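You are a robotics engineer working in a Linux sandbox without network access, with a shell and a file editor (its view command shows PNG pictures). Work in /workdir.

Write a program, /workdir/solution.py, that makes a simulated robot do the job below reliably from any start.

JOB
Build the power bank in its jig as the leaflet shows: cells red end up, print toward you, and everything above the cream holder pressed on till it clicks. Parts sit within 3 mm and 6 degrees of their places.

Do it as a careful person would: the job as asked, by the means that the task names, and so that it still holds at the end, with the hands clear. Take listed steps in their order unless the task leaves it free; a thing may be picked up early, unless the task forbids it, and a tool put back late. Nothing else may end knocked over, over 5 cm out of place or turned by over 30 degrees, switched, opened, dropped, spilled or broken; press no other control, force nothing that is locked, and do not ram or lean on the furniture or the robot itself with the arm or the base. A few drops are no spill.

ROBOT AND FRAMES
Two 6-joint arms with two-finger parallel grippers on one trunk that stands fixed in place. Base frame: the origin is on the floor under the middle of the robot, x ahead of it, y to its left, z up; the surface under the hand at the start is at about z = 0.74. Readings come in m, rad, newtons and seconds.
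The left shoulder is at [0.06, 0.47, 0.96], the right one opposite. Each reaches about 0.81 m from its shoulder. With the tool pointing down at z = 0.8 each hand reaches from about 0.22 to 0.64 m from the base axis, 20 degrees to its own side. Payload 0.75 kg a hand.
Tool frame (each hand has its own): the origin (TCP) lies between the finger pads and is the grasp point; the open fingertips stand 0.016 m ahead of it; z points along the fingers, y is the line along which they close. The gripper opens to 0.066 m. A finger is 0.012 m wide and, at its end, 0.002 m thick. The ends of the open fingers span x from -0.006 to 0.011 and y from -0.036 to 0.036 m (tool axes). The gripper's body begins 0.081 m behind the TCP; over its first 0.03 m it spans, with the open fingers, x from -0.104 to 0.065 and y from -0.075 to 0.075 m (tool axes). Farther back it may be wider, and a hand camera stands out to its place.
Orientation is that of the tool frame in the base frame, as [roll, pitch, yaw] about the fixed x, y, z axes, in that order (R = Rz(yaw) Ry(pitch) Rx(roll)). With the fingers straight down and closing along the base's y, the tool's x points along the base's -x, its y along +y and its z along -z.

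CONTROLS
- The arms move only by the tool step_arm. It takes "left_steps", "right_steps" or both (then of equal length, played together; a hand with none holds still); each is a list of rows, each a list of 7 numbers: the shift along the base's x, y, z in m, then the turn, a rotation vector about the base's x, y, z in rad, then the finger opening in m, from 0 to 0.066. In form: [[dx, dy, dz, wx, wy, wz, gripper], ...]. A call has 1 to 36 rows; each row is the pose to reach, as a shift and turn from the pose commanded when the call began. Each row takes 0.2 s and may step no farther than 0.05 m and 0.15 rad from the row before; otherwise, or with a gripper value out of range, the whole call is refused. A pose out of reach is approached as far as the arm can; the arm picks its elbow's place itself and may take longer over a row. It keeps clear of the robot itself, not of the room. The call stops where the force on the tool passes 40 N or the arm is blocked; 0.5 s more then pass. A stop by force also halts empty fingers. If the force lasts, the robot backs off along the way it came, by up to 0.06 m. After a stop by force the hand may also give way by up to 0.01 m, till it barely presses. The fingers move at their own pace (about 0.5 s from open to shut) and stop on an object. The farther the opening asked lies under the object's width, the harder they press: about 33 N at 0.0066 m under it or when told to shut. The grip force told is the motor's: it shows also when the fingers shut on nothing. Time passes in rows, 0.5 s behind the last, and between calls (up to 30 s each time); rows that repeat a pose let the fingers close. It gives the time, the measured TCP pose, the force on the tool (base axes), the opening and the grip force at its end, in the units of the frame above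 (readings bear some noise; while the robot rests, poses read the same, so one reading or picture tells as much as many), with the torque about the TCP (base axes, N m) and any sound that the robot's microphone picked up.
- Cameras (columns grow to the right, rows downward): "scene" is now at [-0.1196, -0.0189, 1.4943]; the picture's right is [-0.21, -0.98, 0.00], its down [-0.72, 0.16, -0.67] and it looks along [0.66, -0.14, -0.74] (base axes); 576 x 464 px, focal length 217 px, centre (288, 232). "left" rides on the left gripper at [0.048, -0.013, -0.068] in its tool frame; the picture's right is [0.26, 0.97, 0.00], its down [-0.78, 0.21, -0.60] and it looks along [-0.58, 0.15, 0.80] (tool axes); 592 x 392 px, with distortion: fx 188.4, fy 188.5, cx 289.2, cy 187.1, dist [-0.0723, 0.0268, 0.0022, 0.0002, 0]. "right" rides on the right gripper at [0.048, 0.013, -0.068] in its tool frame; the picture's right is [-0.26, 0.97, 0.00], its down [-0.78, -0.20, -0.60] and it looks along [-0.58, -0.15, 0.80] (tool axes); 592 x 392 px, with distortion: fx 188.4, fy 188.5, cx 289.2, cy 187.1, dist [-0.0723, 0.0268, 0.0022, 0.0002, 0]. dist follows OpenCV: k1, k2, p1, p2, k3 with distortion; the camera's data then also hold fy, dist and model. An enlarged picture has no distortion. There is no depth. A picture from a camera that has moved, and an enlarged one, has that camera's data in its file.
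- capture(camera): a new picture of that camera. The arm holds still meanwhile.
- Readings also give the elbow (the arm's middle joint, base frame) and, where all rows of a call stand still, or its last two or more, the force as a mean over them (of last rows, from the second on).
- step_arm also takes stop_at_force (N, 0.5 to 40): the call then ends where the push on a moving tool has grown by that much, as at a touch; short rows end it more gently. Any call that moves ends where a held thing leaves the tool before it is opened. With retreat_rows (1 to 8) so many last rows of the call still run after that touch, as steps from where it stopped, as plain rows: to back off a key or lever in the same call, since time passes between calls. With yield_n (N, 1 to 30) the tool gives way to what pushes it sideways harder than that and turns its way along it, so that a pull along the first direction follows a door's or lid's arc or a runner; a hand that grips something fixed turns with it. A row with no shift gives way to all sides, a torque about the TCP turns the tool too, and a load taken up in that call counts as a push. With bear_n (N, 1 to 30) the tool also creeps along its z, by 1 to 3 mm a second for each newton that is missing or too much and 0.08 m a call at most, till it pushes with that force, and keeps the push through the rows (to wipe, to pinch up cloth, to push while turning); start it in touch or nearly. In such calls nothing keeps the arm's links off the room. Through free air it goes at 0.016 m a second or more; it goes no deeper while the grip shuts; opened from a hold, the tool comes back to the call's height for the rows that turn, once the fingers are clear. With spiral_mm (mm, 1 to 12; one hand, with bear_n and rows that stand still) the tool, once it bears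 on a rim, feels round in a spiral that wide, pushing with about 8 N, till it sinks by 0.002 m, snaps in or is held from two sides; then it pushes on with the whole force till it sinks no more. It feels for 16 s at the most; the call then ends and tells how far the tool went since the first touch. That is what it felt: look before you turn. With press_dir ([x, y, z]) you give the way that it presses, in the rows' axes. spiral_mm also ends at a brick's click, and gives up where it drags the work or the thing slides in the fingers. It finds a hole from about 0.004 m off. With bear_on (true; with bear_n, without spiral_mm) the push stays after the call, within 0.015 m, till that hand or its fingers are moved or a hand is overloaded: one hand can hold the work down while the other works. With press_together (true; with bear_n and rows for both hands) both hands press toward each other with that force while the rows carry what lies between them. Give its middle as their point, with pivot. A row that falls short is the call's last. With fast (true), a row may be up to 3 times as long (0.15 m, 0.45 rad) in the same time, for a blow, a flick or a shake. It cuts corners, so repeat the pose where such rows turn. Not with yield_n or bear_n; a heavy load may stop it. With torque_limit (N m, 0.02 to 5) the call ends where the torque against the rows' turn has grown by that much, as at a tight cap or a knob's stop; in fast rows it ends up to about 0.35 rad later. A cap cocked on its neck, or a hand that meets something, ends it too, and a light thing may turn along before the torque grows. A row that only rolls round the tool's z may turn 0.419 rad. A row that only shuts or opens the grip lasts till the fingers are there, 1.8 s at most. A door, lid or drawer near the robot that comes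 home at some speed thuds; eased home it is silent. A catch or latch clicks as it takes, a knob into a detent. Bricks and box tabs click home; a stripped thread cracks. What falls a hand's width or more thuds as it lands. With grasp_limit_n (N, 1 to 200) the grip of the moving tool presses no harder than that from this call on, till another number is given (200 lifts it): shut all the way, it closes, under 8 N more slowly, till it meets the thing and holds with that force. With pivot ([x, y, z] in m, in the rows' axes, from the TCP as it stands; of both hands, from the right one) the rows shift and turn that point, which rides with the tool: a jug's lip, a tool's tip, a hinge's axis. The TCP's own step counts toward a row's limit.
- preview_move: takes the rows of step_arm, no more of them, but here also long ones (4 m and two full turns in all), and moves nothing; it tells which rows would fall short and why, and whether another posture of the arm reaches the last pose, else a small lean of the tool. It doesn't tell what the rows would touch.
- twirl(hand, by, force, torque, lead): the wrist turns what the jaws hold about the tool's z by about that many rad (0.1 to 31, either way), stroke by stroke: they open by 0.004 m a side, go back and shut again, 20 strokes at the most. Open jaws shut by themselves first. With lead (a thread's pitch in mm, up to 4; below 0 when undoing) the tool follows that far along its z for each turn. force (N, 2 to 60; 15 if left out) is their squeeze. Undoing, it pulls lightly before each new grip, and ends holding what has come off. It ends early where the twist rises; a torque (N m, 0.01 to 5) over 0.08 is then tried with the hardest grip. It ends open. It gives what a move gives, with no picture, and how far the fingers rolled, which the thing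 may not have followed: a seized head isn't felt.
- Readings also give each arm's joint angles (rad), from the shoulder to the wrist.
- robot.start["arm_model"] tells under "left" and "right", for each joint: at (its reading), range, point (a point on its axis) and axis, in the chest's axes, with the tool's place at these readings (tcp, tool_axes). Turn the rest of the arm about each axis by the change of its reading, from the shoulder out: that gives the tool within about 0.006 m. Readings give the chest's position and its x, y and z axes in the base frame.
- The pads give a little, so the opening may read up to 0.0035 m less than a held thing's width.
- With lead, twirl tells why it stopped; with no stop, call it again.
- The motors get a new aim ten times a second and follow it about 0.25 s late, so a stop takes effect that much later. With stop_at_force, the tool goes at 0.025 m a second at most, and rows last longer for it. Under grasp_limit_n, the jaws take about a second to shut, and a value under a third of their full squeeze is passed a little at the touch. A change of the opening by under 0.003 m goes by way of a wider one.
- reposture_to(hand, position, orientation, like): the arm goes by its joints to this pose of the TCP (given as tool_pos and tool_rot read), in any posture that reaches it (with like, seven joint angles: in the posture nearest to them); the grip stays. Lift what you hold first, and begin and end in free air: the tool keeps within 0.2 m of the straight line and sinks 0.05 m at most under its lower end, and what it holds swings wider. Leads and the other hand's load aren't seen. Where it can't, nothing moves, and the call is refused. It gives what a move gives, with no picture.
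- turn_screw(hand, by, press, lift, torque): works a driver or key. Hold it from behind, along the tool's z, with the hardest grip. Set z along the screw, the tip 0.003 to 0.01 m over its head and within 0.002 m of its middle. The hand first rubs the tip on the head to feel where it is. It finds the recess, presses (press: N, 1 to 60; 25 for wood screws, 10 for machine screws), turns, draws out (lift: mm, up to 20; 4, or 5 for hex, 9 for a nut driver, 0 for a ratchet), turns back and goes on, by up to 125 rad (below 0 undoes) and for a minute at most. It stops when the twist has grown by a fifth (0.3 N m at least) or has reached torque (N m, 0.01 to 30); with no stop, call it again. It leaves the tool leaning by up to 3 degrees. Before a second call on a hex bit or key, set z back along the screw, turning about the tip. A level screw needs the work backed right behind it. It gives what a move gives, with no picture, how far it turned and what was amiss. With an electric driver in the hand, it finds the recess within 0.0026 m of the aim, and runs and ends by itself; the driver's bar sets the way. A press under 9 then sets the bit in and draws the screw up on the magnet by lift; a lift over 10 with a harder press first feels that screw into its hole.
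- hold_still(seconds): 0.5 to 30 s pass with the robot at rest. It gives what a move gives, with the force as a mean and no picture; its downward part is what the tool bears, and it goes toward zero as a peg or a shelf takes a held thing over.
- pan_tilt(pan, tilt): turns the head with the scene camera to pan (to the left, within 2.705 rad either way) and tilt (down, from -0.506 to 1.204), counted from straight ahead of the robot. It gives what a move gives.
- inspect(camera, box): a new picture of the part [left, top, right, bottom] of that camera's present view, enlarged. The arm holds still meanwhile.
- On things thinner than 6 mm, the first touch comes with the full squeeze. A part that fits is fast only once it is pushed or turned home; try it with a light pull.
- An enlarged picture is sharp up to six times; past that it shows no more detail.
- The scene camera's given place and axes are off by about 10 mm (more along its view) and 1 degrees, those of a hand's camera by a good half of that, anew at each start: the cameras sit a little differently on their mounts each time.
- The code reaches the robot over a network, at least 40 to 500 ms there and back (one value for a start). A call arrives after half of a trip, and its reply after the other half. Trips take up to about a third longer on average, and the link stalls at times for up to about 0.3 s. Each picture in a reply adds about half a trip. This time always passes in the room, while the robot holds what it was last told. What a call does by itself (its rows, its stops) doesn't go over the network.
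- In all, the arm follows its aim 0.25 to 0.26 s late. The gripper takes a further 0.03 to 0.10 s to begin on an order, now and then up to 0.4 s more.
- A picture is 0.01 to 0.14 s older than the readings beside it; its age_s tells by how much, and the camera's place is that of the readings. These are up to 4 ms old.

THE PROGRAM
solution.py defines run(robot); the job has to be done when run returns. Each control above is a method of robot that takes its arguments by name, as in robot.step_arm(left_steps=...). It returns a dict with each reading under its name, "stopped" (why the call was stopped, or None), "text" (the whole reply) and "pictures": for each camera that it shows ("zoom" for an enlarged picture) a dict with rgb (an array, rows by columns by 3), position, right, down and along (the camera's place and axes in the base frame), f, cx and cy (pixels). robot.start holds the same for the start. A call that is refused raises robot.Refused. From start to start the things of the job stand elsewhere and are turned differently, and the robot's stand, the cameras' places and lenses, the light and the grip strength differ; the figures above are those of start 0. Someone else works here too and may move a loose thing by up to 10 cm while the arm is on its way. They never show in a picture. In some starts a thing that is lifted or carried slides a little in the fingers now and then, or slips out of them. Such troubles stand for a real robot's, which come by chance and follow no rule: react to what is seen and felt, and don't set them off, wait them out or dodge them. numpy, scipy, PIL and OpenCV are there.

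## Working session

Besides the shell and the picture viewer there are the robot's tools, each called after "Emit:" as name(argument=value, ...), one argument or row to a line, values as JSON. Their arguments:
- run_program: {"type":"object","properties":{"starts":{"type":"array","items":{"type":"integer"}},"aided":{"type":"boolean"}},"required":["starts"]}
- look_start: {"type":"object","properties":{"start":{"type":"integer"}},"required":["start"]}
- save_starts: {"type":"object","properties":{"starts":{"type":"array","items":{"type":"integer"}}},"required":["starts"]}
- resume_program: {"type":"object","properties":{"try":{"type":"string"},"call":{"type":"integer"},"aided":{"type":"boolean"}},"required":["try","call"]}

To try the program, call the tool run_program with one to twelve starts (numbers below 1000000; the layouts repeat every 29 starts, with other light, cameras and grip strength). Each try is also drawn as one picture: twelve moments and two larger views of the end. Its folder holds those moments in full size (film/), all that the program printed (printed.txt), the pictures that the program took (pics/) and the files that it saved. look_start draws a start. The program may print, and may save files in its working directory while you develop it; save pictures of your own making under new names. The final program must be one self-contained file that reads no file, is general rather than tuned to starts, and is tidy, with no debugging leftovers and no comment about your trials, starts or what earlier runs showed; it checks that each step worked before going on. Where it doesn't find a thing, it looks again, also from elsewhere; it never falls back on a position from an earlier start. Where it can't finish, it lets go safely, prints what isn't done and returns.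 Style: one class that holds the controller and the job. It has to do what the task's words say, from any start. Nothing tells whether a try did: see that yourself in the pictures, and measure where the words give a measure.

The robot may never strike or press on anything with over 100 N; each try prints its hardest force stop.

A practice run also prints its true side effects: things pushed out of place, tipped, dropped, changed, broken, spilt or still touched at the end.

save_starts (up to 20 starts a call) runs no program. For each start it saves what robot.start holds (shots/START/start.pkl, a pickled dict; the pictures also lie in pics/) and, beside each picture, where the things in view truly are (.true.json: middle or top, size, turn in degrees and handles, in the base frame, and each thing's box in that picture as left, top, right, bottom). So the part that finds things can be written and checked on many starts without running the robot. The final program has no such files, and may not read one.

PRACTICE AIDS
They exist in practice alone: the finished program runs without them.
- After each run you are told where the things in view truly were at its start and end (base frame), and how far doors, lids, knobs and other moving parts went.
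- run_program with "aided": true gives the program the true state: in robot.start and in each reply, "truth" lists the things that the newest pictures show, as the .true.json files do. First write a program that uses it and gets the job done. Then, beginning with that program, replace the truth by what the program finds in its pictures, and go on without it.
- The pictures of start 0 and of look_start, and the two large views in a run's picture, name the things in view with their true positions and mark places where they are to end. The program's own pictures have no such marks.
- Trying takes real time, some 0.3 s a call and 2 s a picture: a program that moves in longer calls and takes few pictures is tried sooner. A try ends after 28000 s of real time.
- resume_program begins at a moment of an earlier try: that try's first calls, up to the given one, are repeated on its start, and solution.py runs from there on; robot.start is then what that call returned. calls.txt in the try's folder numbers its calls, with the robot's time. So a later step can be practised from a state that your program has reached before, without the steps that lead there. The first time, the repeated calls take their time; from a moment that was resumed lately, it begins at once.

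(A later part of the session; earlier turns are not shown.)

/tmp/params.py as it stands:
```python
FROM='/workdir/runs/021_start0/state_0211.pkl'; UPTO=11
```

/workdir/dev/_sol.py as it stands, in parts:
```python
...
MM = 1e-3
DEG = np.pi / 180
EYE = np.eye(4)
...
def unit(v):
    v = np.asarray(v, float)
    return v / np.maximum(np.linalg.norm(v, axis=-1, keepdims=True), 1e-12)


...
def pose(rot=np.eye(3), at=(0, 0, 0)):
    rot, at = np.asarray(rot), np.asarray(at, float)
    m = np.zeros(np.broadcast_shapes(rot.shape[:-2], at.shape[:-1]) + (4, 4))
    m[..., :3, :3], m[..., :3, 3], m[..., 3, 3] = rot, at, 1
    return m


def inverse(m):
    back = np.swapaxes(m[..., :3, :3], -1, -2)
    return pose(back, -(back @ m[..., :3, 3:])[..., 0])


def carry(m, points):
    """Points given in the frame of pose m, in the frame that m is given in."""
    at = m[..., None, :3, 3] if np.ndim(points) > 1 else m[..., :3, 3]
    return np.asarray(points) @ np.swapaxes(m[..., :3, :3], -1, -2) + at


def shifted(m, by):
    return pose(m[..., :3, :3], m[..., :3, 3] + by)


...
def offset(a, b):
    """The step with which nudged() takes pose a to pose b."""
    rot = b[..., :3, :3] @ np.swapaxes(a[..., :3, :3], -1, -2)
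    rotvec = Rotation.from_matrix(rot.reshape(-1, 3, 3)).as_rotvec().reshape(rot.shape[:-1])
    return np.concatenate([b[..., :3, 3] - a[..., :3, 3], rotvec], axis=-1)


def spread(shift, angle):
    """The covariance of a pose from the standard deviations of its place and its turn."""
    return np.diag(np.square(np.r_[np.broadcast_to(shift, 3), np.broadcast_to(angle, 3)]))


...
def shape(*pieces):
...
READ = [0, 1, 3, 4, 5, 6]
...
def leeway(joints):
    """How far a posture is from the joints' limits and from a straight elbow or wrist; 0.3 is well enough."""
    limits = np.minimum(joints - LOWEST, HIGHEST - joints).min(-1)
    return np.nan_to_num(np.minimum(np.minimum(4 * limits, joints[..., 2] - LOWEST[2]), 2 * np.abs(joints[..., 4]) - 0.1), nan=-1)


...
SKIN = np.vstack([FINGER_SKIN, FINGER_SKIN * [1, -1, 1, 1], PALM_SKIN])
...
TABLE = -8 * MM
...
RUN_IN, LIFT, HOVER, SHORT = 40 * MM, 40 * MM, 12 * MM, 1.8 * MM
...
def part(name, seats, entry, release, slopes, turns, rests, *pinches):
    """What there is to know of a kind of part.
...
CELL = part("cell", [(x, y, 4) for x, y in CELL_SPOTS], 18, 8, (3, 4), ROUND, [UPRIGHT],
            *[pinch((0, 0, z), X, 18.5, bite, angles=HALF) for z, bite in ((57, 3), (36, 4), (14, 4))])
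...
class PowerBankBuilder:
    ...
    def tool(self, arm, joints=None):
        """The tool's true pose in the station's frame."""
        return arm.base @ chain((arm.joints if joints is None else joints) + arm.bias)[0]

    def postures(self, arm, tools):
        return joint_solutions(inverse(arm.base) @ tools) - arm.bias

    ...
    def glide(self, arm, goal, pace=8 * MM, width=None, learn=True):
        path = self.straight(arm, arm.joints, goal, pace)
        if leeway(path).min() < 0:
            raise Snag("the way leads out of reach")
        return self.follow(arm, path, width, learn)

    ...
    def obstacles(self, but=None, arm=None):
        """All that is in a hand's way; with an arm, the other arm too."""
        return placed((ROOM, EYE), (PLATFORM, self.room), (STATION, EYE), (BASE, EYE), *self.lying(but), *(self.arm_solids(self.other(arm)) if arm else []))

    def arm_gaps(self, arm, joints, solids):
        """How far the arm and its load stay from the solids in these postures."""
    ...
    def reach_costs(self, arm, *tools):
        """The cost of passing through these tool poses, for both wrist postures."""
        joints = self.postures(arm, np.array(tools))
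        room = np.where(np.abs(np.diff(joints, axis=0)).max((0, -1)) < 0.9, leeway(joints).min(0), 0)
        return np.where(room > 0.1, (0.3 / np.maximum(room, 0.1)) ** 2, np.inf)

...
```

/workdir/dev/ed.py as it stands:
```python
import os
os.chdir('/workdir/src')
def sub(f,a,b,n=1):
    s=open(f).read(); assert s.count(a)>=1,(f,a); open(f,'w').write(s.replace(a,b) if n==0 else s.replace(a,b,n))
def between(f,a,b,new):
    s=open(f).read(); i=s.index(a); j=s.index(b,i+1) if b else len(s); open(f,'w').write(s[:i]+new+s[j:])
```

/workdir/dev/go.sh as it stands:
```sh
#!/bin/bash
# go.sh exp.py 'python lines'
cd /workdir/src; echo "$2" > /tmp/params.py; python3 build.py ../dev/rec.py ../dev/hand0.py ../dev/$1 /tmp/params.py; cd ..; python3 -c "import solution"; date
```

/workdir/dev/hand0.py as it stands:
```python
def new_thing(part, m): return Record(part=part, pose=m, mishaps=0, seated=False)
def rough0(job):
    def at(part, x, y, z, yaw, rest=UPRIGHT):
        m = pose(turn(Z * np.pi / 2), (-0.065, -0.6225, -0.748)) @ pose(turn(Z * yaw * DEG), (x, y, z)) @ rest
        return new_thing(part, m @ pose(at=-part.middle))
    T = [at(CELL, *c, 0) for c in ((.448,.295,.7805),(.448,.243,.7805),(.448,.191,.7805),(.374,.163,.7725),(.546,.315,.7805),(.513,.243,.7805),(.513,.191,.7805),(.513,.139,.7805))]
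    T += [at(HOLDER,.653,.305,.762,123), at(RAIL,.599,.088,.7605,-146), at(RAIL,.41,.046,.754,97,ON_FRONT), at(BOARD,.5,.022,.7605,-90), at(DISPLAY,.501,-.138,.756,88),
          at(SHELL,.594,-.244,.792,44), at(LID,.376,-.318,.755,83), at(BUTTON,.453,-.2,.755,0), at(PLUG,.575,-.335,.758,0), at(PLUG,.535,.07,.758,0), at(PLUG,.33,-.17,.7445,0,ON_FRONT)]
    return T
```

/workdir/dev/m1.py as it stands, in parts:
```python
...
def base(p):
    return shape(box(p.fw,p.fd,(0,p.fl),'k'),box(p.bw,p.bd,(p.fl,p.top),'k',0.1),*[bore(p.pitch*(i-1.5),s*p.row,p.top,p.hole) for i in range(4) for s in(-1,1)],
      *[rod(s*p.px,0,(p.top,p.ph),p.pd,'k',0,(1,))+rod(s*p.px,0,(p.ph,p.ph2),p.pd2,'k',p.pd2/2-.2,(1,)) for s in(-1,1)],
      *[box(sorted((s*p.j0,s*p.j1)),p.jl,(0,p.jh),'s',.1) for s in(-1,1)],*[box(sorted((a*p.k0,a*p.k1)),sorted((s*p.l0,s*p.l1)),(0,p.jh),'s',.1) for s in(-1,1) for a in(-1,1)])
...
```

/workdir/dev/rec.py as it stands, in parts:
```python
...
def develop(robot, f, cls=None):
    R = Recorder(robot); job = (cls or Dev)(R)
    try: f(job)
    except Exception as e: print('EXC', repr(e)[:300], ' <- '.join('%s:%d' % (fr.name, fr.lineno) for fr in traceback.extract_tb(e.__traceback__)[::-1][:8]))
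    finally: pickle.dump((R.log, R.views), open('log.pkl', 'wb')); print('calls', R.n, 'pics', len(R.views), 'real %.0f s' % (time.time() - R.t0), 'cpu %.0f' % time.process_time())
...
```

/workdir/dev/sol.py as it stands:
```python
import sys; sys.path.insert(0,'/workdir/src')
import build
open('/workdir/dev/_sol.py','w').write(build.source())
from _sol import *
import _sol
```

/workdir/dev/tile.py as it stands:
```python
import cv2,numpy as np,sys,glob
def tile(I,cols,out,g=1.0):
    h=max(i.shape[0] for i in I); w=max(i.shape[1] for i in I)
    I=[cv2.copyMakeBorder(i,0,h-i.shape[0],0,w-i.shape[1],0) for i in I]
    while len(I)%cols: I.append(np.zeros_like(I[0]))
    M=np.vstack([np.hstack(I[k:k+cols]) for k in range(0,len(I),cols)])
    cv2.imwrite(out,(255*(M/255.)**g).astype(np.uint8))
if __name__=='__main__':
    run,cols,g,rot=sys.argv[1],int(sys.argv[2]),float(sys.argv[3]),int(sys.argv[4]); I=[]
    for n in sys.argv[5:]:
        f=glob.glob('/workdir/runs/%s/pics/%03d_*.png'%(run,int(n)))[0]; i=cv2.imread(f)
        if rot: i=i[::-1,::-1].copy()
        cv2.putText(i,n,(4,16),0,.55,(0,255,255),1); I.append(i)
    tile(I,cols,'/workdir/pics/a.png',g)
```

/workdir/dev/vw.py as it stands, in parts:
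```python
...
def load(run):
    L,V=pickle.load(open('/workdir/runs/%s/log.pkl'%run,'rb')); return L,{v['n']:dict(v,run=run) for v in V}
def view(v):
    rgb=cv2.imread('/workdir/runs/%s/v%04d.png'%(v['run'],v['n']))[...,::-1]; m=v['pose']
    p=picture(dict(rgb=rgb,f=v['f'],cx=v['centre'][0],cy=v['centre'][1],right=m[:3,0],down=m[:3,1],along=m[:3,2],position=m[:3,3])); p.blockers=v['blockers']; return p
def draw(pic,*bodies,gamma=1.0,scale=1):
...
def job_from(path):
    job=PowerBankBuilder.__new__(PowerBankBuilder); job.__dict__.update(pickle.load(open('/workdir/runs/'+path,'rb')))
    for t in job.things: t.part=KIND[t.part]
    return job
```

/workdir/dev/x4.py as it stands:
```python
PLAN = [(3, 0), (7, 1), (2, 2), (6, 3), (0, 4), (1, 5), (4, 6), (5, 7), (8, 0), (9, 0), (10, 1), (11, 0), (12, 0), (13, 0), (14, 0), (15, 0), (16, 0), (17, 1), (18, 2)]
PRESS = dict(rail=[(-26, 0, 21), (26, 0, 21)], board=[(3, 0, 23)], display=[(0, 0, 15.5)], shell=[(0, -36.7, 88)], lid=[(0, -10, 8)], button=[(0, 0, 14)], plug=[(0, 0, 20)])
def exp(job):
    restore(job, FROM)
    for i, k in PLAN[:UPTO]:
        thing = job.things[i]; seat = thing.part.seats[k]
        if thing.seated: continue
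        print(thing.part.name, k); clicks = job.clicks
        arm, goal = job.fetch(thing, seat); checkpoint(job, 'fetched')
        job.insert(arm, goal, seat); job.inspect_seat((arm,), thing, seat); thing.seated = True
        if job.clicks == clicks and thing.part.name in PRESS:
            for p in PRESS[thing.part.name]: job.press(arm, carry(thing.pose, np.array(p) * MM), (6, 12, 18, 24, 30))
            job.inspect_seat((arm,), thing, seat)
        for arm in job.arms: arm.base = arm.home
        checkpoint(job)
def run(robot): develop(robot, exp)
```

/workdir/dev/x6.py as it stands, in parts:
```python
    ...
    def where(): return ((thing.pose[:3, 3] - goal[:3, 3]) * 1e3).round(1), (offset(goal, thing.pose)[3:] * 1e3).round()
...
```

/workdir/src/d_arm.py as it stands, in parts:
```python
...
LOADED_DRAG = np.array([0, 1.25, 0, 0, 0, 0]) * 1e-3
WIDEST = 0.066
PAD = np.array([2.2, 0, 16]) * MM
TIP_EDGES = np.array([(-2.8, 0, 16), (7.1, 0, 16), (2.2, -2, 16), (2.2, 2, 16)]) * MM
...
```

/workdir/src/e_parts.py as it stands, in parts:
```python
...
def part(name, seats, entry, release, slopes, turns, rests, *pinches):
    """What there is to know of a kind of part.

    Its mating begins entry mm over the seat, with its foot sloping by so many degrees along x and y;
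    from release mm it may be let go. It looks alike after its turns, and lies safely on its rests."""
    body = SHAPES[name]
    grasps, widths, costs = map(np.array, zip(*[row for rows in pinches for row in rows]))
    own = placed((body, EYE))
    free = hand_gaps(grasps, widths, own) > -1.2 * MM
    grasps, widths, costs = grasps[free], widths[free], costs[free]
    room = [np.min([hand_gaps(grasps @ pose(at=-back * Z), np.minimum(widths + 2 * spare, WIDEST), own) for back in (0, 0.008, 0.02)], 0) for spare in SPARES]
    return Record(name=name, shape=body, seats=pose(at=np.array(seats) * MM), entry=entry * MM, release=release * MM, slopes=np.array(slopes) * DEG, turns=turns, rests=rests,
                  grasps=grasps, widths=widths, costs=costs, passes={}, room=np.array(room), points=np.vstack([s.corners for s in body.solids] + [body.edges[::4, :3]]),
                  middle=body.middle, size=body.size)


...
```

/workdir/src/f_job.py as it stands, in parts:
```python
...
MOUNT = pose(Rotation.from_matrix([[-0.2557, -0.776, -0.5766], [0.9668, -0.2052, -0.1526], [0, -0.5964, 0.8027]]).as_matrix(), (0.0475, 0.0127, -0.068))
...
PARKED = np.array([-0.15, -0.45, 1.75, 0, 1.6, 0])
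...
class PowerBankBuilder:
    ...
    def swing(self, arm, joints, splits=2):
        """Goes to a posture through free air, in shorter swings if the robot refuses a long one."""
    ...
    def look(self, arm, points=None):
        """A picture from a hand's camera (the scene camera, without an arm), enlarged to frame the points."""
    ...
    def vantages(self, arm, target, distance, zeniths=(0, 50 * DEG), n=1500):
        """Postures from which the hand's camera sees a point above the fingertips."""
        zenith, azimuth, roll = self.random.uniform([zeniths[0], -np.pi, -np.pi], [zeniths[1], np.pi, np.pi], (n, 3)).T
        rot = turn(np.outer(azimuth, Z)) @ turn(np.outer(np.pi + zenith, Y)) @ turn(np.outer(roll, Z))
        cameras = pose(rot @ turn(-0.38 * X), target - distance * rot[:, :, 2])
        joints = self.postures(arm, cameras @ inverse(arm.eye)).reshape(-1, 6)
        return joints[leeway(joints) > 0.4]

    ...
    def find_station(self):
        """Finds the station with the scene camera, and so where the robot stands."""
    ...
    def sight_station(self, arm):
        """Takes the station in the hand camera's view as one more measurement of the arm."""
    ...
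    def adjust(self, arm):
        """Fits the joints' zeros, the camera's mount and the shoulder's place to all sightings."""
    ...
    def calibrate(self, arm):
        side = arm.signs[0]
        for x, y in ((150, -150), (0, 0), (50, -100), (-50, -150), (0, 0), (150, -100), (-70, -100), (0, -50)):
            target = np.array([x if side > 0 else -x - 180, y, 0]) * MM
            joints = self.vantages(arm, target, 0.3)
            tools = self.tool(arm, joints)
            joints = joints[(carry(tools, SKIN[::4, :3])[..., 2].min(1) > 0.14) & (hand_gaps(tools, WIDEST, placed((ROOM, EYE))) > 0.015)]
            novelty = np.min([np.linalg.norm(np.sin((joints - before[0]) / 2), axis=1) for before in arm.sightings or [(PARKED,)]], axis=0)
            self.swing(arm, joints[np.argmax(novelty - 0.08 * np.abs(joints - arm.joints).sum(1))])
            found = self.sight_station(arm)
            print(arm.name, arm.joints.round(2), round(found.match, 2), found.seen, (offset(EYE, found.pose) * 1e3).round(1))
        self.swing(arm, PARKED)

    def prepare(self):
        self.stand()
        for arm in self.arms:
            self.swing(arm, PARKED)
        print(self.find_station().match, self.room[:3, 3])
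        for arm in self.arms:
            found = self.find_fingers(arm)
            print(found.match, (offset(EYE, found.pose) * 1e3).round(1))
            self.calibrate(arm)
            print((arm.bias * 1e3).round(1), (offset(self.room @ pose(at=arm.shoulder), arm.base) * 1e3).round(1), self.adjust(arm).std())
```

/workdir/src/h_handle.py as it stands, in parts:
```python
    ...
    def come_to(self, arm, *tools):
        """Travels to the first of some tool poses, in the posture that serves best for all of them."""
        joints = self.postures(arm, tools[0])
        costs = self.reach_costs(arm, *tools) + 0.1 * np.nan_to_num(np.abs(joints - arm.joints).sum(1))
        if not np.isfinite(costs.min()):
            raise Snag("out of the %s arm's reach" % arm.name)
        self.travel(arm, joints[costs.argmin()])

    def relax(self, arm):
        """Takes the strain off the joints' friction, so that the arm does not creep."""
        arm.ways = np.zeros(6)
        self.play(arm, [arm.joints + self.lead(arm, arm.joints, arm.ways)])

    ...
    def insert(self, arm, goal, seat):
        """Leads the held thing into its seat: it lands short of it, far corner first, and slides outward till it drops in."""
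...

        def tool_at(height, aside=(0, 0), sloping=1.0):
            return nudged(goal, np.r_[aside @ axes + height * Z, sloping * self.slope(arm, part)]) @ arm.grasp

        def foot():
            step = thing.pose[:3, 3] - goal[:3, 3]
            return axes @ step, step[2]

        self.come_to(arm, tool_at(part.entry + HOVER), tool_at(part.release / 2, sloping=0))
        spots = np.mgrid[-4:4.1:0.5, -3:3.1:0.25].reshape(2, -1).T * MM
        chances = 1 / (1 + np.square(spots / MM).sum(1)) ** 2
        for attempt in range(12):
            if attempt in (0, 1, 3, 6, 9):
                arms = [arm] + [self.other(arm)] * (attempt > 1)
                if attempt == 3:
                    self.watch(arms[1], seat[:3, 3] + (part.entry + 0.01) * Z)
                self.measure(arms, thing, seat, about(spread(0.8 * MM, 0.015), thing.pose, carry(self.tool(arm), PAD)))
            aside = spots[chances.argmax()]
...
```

```bash
cd /workdir/dev; cat > /tmp/e1.py <<'EOF'
import sys; sys.path.insert(0,'/workdir/dev')
from ed import *
sub('h_handle.py','''        self.come_to(arm, tool_at(part.entry + HOVER), tool_at(part.release / 2, sloping=0))
''','''        self.come_over(arm, tool_at(part.entry + HOVER), tool_at(part.release / 2, sloping=0))
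''')
sub('h_handle.py','''    def relax(self''','''    def come_over(self, arm, *tools):
        """Like come_to, but the last stretch between other things leads straight down."""
        raised = shifted(tools[0], np.outer(np.arange(0, 0.07, 0.005), Z))
        joints = self.postures(arm, raised)[:, self.reach_costs(arm, *tools).argmin()]
        gaps = np.where(leeway(joints) > 0.1, self.arm_gaps(arm, np.nan_to_num(joints), self.obstacles()), -1)
        best = np.minimum(gaps, 0.011).argmax()
        self.come_to(arm, raised[best], *tools)
        if best:
            self.glide(arm, tools[0], 6 * MM)

    def relax(self''')
EOF
python3 /tmp/e1.py;  ./go.sh x4.py "FROM='/workdir/runs/022_start0/state_0348.pkl'; UPTO=11"
```

```text
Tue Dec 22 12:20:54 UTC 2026
```

Emit:
resume_program(
  try="022_start0",
  call=348,
)

```text
start 0: the program ran to its end; ended at 569 s after 72 calls; force stops 0; side effects: bank cell is still touched; picture: runs/023_start0/film.png
truly, at the start (base frame, m): teal battery cell middle [0.448, 0.295, 0.78], turned 90.0 degrees; teal battery cell middle [0.448, 0.243, 0.78], turned 130.0 degrees; teal battery cell middle [0.448, 0.191, 0.78], turned 170.0 degrees; teal battery cell middle [0.374, 0.163, 0.772], turned 9.0 degrees; teal battery cell middle [0.546, 0.315, 0.78], turned -15.0 degrees; teal battery cell middle [0.513, 0.243, 0.78], turned -70.0 degrees; teal battery cell middle [0.513, 0.191, 0.78], turned -30.0 degrees; teal battery cell middle [0.513, 0.139, 0.78], turned 10.0 degrees; cream cell holder middle [0.653, 0.305, 0.762], turned 123.0 degrees; red contact rail middle [0.599, 0.088, 0.76], turned -146.0 degrees; red contact rail middle [0.41, 0.046, 0.754], turned 97.0 degrees; green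 charge board middle [0.5, 0.022, 0.76], turned -90.0 degrees; white charge display middle [0.501, -0.138, 0.756], turned 88.0 degrees; grey case shell middle [0.594, -0.244, 0.792], turned 44.0 degrees; black case lid middle [0.376, -0.318, 0.755], turned 83.0 degrees; orange button cap middle [0.453, -0.2, 0.755], turned -141.0 degrees
truly, at the end (base frame, m): teal battery cell middle [0.602, -0.027, 0.784], turned 104.0 degrees; teal battery cell middle [0.602, -0.053, 0.784], turned 24.0 degrees; teal battery cell middle [0.621, -0.082, 0.779], turned -13.0 degrees; teal battery cell middle [0.646, -0.026, 0.784], turned 23.0 degrees; teal battery cell middle [0.601, -0.079, 0.784], turned -123.0 degrees; teal battery cell middle [0.601, -0.111, 0.81], turned -158.0 degrees; teal battery cell middle [0.645, -0.104, 0.784], turned 119.0 degrees; teal battery cell middle [0.646, -0.052, 0.784], turned 170.0 degrees; cream cell holder middle [0.653, 0.305, 0.762], turned 122.0 degrees; red contact rail middle [0.599, 0.088, 0.76], turned -146.0 degrees; red contact rail middle [0.41, 0.046, 0.754], turned 97.0 degrees; green charge board middle [0.5, 0.022, 0.76], turned -89.0 degrees; white charge display middle [0.501, -0.138, 0.756], turned 88.0 degrees; grey case shell middle [0.594, -0.244, 0.792], turned 44.0 degrees; black case lid middle [0.376, -0.318, 0.755], turned 83.0 degrees; orange button cap middle [0.453, -0.2, 0.755], turned -141.0 degrees
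52   thing 0.84/50 [-1.6 -0.4  0.5] [-1. -8. -0.] sd [0.9 0.9 0.6] [14. 14. 15.]
   peck 0 [0. 0.] 11.0 [-3.1  8.7 19.8] [ 1.5  5.  18.8] [-13.  -5.  -7.] [9.0, 7.3, 2.5] 
   359 stack right 0.78/58 [ 1.8  0.3 -0.3] [-6. -0. -1.] sd [0.2 0.2 0.5] [3. 3. 3.]
   359   thing 0.80/49 [-0.6  0.   0.3] [-1. -3.  0.] sd [0.9 1.  0.6] [15. 14. 15.]
   peck 1 [0. 0.] 3.1 [-3.6  1.6 20.1] [ 2.4  5.1 18.9] [-18.  -1.  -3.] [8.3, 8.5, 2.8] 
   peck 2 [0. 0.] 1.9 [-2.6 -1.2 21.7] [ 2.3  0.5 18.7] [-14.  -7.  -0.] [8.9, 8.1, 1.7] 
   372 stack right 0.81/75 [ 0.  -0.2  0.7] [ 2.  3. -1.] sd [0.2 0.2 0.4] [2. 3. 3.]
   372   thing 0.68/50 [-0.4  0.   0.1] [-1. -2.  0.] sd [0.9 1.  0.6] [15. 14. 15.]
   373 stack left 0.47/681 [-0.3  1.7  0.6] [ 1. -1.  3.] sd [0.7 0.5 0.6] [3. 3. 2.]
   373   thing 0.30/64 [ 0.2 -0.2  0.1] [-3. -3.  0.] sd [0.8 0.7 0.3] [11. 12. 15.]
   peck 3 [0.  0.2] 0.6 [-1.8 -0.2 23.7] [ 2.9  0.5 18.4] [-14.  -4.  -4.] [10.0, 7.1, 0.7] 
   peck 4 [0.  0.5] 4.4 [-5.1  1.1 19.2] [ 4.1  0.7 18.3] [-11.  -4.  -3.] [10.6, 7.8, 0.3] 
   peck 5 [0.  0.5] 0.9 [-1.1  0.3 22.6] [ 3.7 -3.4 18.4] [-7. -8. -6.] [10.8, 6.0, 0.6] 
   389 stack right 0.78/90 [-0.3  0.2 -0.1] [-1.  1. -1.] sd [0.1 0.1 0.4] [2. 3. 2.]
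   389   thing 0.64/50 [-0.4  0.   0.1] [-1. -2.  0.] sd [0.9 1.  0.6] [15. 14. 15.]
   390 stack left 0.42/682 [-0.4  0.  -0.9] [-2. -1.  1.] sd [0.7 0.6 0.6] [4. 4. 3.]
   390   thing 0.32/65 [ 1.1 -1.1  0.5] [-16. -15.  -0.] sd [0.6 0.6 0.3] [ 9. 10. 15.]
   peck 6 [0.  0.5] 6.4 [-0.5 -4.4 23.1] [ 4.3 -5.1 18.8] [-9. -7. -4.] [10.7, 6.7, -0.3] 
   peck 7 [0.  0.5] 0.9 [-1.4 -0.  24.2] [ 4.8 -0.1 18.4] [-6. -6.  2.] [11.5, 6.5, 0.0] 
   peck 8 [0.  0.8] 0.6 [-2.1  1.  23.9] [ 4.1  2.7 17.9] [-11.  -6.  -2.] [11.8, 7.7, -0.4] 
   405 stack right 0.79/73 [-0.  -0.   0.3] [ 1. -1. -0.] sd [0.2 0.1 0.4] [3. 3. 2.]
   405   thing 0.65/50 [-0.5 -0.1  0.2] [-0. -2.  0.] sd [0.9 0.9 0.6] [15. 14. 15.]
   406 stack left 0.44/677 [0.3 0.2 0. ] [-0.  1.  3.] sd [0.7 0.6 0.6] [4. 4. 3.]
   406   thing 0.28/64 [ 0.2 -0.   0.2] [-1. -4.  0.] sd [0.8 0.7 0.3] [11. 12. 15.]
   peck 9 [0.  0.5] 3.1 [-4.2  0.8 21.2] [ 4.2  1.8 17.9] [-8. -5.  4.] [11.7, 6.9, -0.3] 
   peck 10 [-0.5 -1.2] 0.6 [-1.9 -1.3 23.1] [ 3.1 -2.3 18.4] [ -9. -11.  -3.] [11.0, 7.8, 0.4] 
   peck 11 [0.  0.5] 0.4 [-1.5  0.4 23.6] [ 2.7 -0.5 18.4] [-12.  -9.  -2.] [10.9, 6.6, 1.8] 
EXC Snag('the cell does not enter its seat') insert:1359 <- exp:1495 <- develop:1461
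calls 420 pics 8 real 102 s cpu 9
```

```bash
cd /workdir; head -5 runs/023_start0/printed.txt; cd dev; export OMP_NUM_THREADS=1; cat > /tmp/t.py <<'EOF'
import sys; sys.path.insert(0,'/workdir/dev')
from vw import *
L,V=load('022_start0'); L2,V2=load('023_start0'); V.update(V2)
ims=[]
for run,n in (('022_start0',341),('022_start0',348),('023_start0',352),('023_start0',372),('023_start0',373),('023_start0',405)):
    job=job_from('%s/state_%04d.pkl'%(run,n)); p=view(V[n]); ims.append(draw(p,(CELL.shape,job.things[5].pose)))
cv2.imwrite('/workdir/pics/a.png',np.vstack([np.hstack(ims[i:i+3]) for i in (0,3)]))
EOF
python3 /tmp/t.py
```

```text
cell 7
  move right seat 1.9
checkpoint 348 fetched real 7 s
   352 stack right 0.51/68 [-0.2 -0.  -0.6] [-6. -1. -5.] sd [0.2 0.2 0.7] [4. 4. 3.]
   352   thing 0.84/50 [-1.6 -0.4  0.5] [-1. -8. -0.] sd [0.9 0.9 0.6] [14. 14. 15.]
```

View /workdir/pics/a.png

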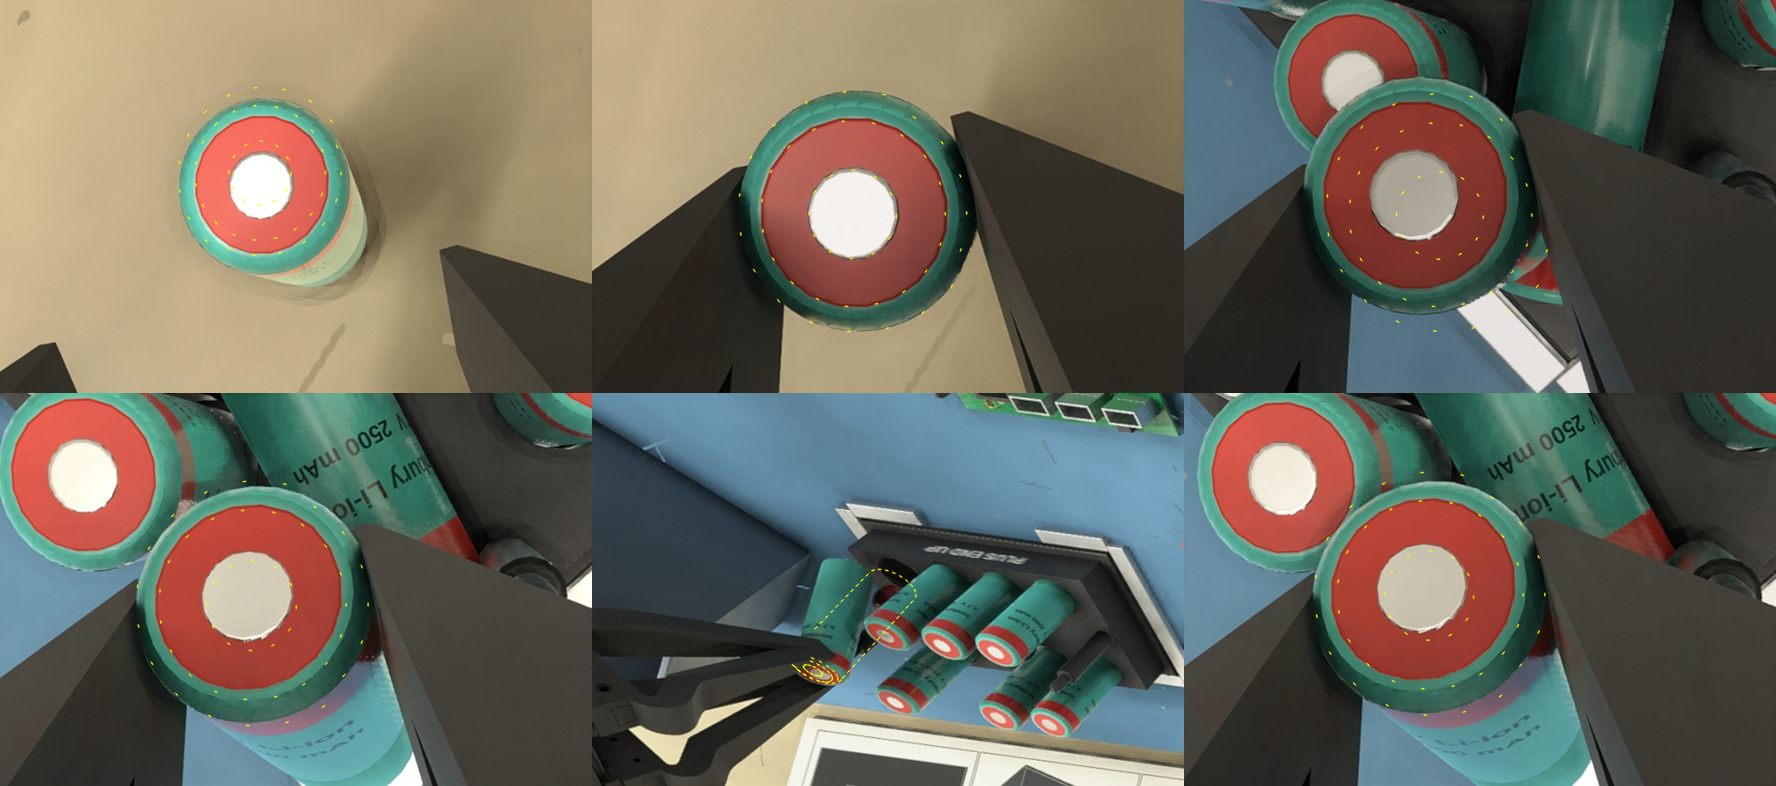

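```bash
cd /workdir/dev; export OMP_NUM_THREADS=1; cat > /tmp/t.py <<'EOF'
import sys; sys.path.insert(0,'/workdir/dev')
from vw import *
L,V=load('023_start0')
job=job_from('022_start0/state_0348.pkl'); arm=job.arms[0]; S=job.obstacles(arm=arm); last=arm.joints
for e in L[:4]:
    print(e['n'],e['call'],e.get('refused'),e.get('time_s'),e.get('right_force'))
    if 'right_joint angles' in e:
        q=np.array(e['right_joint angles'])[READ]; path=np.linspace(last,q,15); last=q
        print(q,(job.arm_gaps(arm,path,S)*1e3).round(1)); print(((job.tool(arm,path)@inverse(arm.grasp))[:,:3,3]*1e3).round().T)
        print(e['text'][:300])
print((job.things[2].pose[:3,3]*1e3))
EOF
python3 /tmp/t.py; ls ../runs/023_start0/ ../runs/023_start0/film
```

```text
349 reposture_to None 477.1 [0.2, 0.0, -4.2]
[0.75 0.54 1.2  0.41 0.99 2.08] [16.8 16.8 16.8 16.8 16.8 16.8 16.8 16.8 16.8 16.8 16.8 16.8 16.8 16.8 16.8]
[[ -62.  -64.  -66.  -67.  -68.  -68.  -68.  -68.  -66.  -65.  -63.  -60.  -57.  -54.  -50.]
 [-350. -338. -325. -312. -300. -287. -274. -262. -249. -237. -224. -212. -199. -187. -175.]
 [  32.   40.   48.   56.   64.   73.   81.   90.   99.  108.  117.  126.  136.  145.  155.]]
time_s: 477.1
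left_tool_pos: [0.3183, 0.4323, 1.1424]
left_tool_rot: [3.142, 0.241, 2.997]
left_force: [0.6, -0.4, -0.5]
left_torque: [0.0, -0.05, -0.1]
left_gripper_width: 0.0331
left_grip_force: 0.1
left_joint angles: [0.147, -0.447, 0.0, 1.749, 0.0, 1.6, 0.0]
left_elbow: [-0.0178, 0.4838, 1.2546]
350 reposture_to None 478.5 [-13.3, -7.5, -1.5]
[0.54 0.92 0.69 0.2  1.14 2.58] [16.8 16.8 16.8 16.8 16.8 16.8 16.8 16.8 16.8 16.8 16.8 16.8 16.8 16.8 13.3]
[[ -50.  -46.  -41.  -36.  -31.  -25.  -19.  -13.   -6.    1.    9.   17.   25.   33.   42.]
 [-175. -163. -151. -139. -128. -116. -104.  -93.  -82.  -71.  -61.  -50.  -40.  -30.  -21.]
 [ 155.  150.  146.  141.  137.  132.  127.  122.  117.  112.  107.  101.   96.   91.   85.]]
time_s: 478.5
left_tool_pos: [0.3183, 0.4323, 1.1425]
left_tool_rot: [3.142, 0.242, 2.997]
left_force: [1.1, -0.4, -0.6]
left_torque: [-0.02, -0.01, -0.06]
left_gripper_width: 0.0331
left_grip_force: 0.0
left_joint angles: [0.147, -0.447, 0.0, 1.747, 0.0, 1.6, 0.002]
left_elbow: [-0.0178, 0.4838, 1.
351 step_arm None 481.0 [6.0, 4.3, 6.6]
[0.55 0.96 0.77 0.22 1.02 2.55] [13.3 10.4  8.5  7.7  6.9  6.2  5.4  4.7  3.9  3.2  2.5  1.9  1.2  0.6 -0. ]
[[ 42.  42.  41.  40.  39.  38.  37.  37.  36.  35.  35.  34.  33.  33.  32.]
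 [-21. -21. -21. -21. -21. -21. -21. -22. -22. -22. -22. -22. -22. -23. -23.]
 [ 85.  82.  78.  75.  72.  69.  66.  62.  59.  56.  53.  49.  46.  43.  40.]]
time_s: 481.0
left_tool_pos: [0.3183, 0.4324, 1.1426]
left_tool_rot: [3.142, 0.242, 2.997]
left_force: [1.1, -0.2, -0.9]
left_torque: [0.0, -0.03, -0.03]
left_gripper_width: 0.0331
left_grip_force: 0.0
left_joint angles: [0.147, -0.447, 0.0, 1.747, 0.0, 1.6, 0.002]
left_elbow: [-0.0178, 0.4838, 1.25
352 inspect None None None
[13.77 22.27  6.24]
../runs/023_start0/:
calls.txt
film
film.png
log.pkl
pics
printed.txt
solution.py
state_0348.pkl
state_0352.pkl
state_0359.pkl
state_0372.pkl
state_0373.pkl
state_0389.pkl
state_0390.pkl
state_0405.pkl
state_0406.pkl
v0352.png
v0359.png
v0372.png
v0373.png
v0389.png
v0390.png
v0405.png
v0406.png

../runs/023_start0/film:
00_0s.png
01_24s.png
02_59s.png
03_84s.png
04_111s.png
05_140s.png
06_186s.png
07_232s.png
08_296s.png
09_368s.png
10_481s.png
11_569s.png
```

View /workdir/runs/023_start0/film.png

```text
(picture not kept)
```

```bash
cd /workdir/runs; diff <(head -348 022_start0/calls.txt) <(head -348 023_start0/calls.txt) | head -12; tail -2 022_start0/calls.txt; sed -n 346,350p 023_start0/calls.txt
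```

```text
46,65c46,65
< 46 71.0 s reposture_to
< 47 78.4 s step_arm
< 48 80.2 s reposture_to
< 49 82.0 s reposture_to
< 50 82.0 s inspect
< 51 83.7 s step_arm
< 52 83.7 s inspect
< 53 84.8 s step_arm
< 54 85.7 s step_arm
< 55 87.3 s step_arm
< 56 88.3 s step_arm
347 468.9 s step_arm
348 468.9 s inspect
346 467.3 s step_arm
347 469.3 s step_arm
348 469.4 s inspect
349 477.1 s reposture_to
350 478.5 s reposture_to
```

```bash
cd /workdir/runs; ls 023_start0/pics | head -30; python3 - <<'EOF'
import cv2,numpy as np
ims=[cv2.imread('023_start0/film/'+n) for n in ('07_232s.png','08_296s.png','09_368s.png','10_481s.png')]
print(ims[0].shape)
h,w=ims[0].shape[:2]
cv2.imwrite('/workdir/pics/a.png',np.hstack([cv2.resize(i[int(h*.42):int(h*.56),int(w*.42):int(w*.56)],None,fx=5,fy=5,interpolation=cv2.INTER_CUBIC) for i in ims]))
EOF
```

```text
391_zoom.json
391_zoom.png
396_zoom.json
396_zoom.png
403_zoom.json
403_zoom.png
416_zoom.json
416_zoom.png
417_zoom.json
417_zoom.png
434_zoom.json
434_zoom.png
435_zoom.json
435_zoom.png
451_zoom.json
451_zoom.png
452_zoom.json
452_zoom.png
(400, 640, 3)
```

View /workdir/pics/a.png

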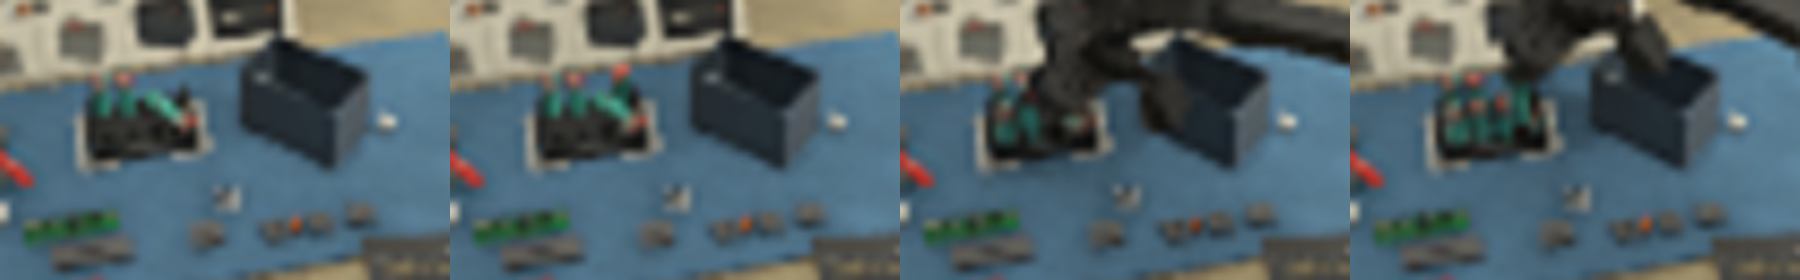

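```bash
cd /workdir
cd dev; cat > /tmp/e1.py <<'EOF'
import sys; sys.path.insert(0,'/workdir/dev')
from ed import *
sub('e_parts.py','''    grasps, widths, costs = grasps[free], widths[free], costs[free]
''','''    end_on = (np.linalg.norm(carry(grasps, MOUNT[:3, 3] * [1, 0, 1])[:, :2], axis=1) < 0.018) & (body.size[2] > 3 * body.size[0])
    grasps, widths, costs = grasps[free], widths[free], (costs + 2 * end_on)[free]
''')
s=open('f_job.py').read(); l=[x for x in s.split('\n') if x.startswith('MOUNT')][0]
sub('f_job.py',l+'\n','')
sub('d_arm.py','WIDEST = 0.066\n','WIDEST = 0.066\n'+l+'\n')
EOF
python3 /tmp/e1.py; python3 - <<'EOF'
s=open('/workdir/dev/x4.py').read()
s=s.replace("    for i, k in PLAN[:UPTO]:","""    if not job.things:
        for arm in job.arms: arm.home = arm.base
        job.things = rough0(job)
        for t in job.things: t.doubt = spread([3 * MM, 3 * MM, 1.5 * MM], [.03, .03, .08])
    for i, k in PLAN[UPTO]:""")
open('/workdir/dev/x4.py','w').write(s)
EOF
./go.sh x4.py "FROM='/workdir/runs/010_start0/state_0046.pkl'; UPTO=slice(8,None)"
```

```text
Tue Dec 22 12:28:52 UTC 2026
```

Emit:
resume_program(
  try="010_start0",
  call=46,
)

```text
start 0: the program ran to its end; ended at 76 s after 3 calls; force stops 0; side effects: none; picture: runs/024_start0/film.png
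truly, at the start (base frame, m): teal battery cell middle [0.448, 0.295, 0.78], turned 90.0 degrees; teal battery cell middle [0.448, 0.243, 0.78], turned 130.0 degrees; teal battery cell middle [0.448, 0.191, 0.78], turned 170.0 degrees; teal battery cell middle [0.374, 0.163, 0.772], turned 9.0 degrees; teal battery cell middle [0.546, 0.315, 0.78], turned -15.0 degrees; teal battery cell middle [0.513, 0.243, 0.78], turned -70.0 degrees; teal battery cell middle [0.513, 0.191, 0.78], turned -30.0 degrees; teal battery cell middle [0.513, 0.139, 0.78], turned 10.0 degrees; cream cell holder middle [0.653, 0.305, 0.762], turned 123.0 degrees; red contact rail middle [0.599, 0.088, 0.76], turned -146.0 degrees; red contact rail middle [0.41, 0.046, 0.754], turned 97.0 degrees; green charge board middle [0.5, 0.022, 0.76], turned -90.0 degrees; white charge display middle [0.501, -0.138, 0.756], turned 88.0 degrees; grey case shell middle [0.594, -0.244, 0.792], turned 44.0 degrees; black case lid middle [0.376, -0.318, 0.755], turned 83.0 degrees; orange button cap middle [0.453, -0.2, 0.755], turned -141.0 degrees
truly, at the end (base frame, m): teal battery cell middle [0.448, 0.295, 0.78], turned 90.0 degrees; teal battery cell middle [0.448, 0.243, 0.78], turned 130.0 degrees; teal battery cell middle [0.448, 0.191, 0.78], turned 170.0 degrees; teal battery cell middle [0.374, 0.163, 0.772], turned 9.0 degrees; teal battery cell middle [0.546, 0.315, 0.78], turned -15.0 degrees; teal battery cell middle [0.513, 0.243, 0.78], turned -70.0 degrees; teal battery cell middle [0.513, 0.191, 0.78], turned -30.0 degrees; teal battery cell middle [0.513, 0.139, 0.78], turned 10.0 degrees; cream cell holder middle [0.653, 0.305, 0.762], turned 123.0 degrees; red contact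 rail middle [0.599, 0.088, 0.76], turned -146.0 degrees; red contact rail middle [0.41, 0.046, 0.754], turned 97.0 degrees; green charge board middle [0.5, 0.022, 0.76], turned -90.0 degrees; white charge display middle [0.501, -0.138, 0.756], turned 88.0 degrees; grey case shell middle [0.594, -0.244, 0.792], turned 44.0 degrees; black case lid middle [0.376, -0.318, 0.755], turned 83.0 degrees; orange button cap middle [0.453, -0.2, 0.755], turned -141.0 degrees
holder 0
  pick left 7.1 [-0.259  0.    12.534] 0.013900000000000001
   49 far 0.96/326 [-0.4 -2.3  0.1] [-126.  -81.   -7.] sd [0.1 0.1 0.3] [6. 6. 2.]
EXC Snag('the way leads out of reach') glide:802 <- grasp:1181 <- pick_up:1205 <- fetch:1262 <- exp:1499 <- develop:1462
calls 49 pics 1 real 4 s cpu 2
```

```bash
cd /workdir/dev; cat > /tmp/e1.py <<'EOF'
import sys; sys.path.insert(0,'/workdir/dev')
from ed import *
sub('f_job.py','''            print(arm.name, arm.joints.round(2), round(found.match, 2), found.seen, (offset(EYE, found.pose) * 1e3).round(1))
''','')
sub('f_job.py','            found = self.sight_station(arm)\n','            self.sight_station(arm)\n')
sub('f_job.py','''            print(found.match, (offset(EYE, found.pose) * 1e3).round(1))
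            self.calibrate(arm)
            print((arm.bias * 1e3).round(1), (offset(self.room @ pose(at=arm.shoulder), arm.base) * 1e3).round(1), self.adjust(arm).std())''','''            self.calibrate(arm)
            arm.home = arm.base
            print(arm.name, round(found.match, 2), len(arm.sightings), round(self.adjust(arm).std(), 2))''')
sub('f_job.py','print(self.find_station().match, self.room[:3, 3])','print(round(self.find_station().match, 2), self.room[:3, 3])')
EOF
python3 /tmp/e1.py; cat > x7.py <<'EOF'
def exp(job):
    job.prepare()
    mid = (job.arms[0].base[0, 3] + job.arms[1].base[0, 3]) / 2
    def area(x, y, w, d): return np.array([(x + a * w, y + b * d, z) for a in (-1, 1) for b in (-1, 1) for z in (TABLE, 0.03)])
    for x in (-0.34, 0, 0.34): job.look(None, area(mid + x, -0.12, 0.2, 0.25))
    for arm in job.arms:
        s = arm.signs[0]
        for x, y in ((0.37, -0.23), (0.37, -0.02), (0.125, -0.02), (0.125, -0.23)):
            target = np.array([mid + s * x, y, 0])
            joints = job.vantages(arm, target, 0.33, (0, 25 * DEG))
            tools = job.tool(arm, joints)
            joints = joints[(carry(tools, SKIN[::4, :3])[..., 2].min(1) > 0.14) & (job.arm_gaps(arm, joints, job.obstacles(arm=arm)) > 0.015)]
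            if not len(joints): print('no vantage', arm.name, x, y); continue
            eyes = job.tool(arm, joints) @ arm.eye
            job.swing(arm, joints[np.argmin(0.2 * np.abs(joints - arm.joints).sum(1) - np.abs(eyes[:, 0, 0]) - 3 * unit(eyes[:, :3, 3] - target)[:, 2])])
            job.look(arm, area(target[0], y, 0.14, 0.12))
        job.swing(arm, PARKED)
def run(robot): develop(robot, exp)
EOF
./go.sh x7.py ""
```

```text
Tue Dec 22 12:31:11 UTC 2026
```

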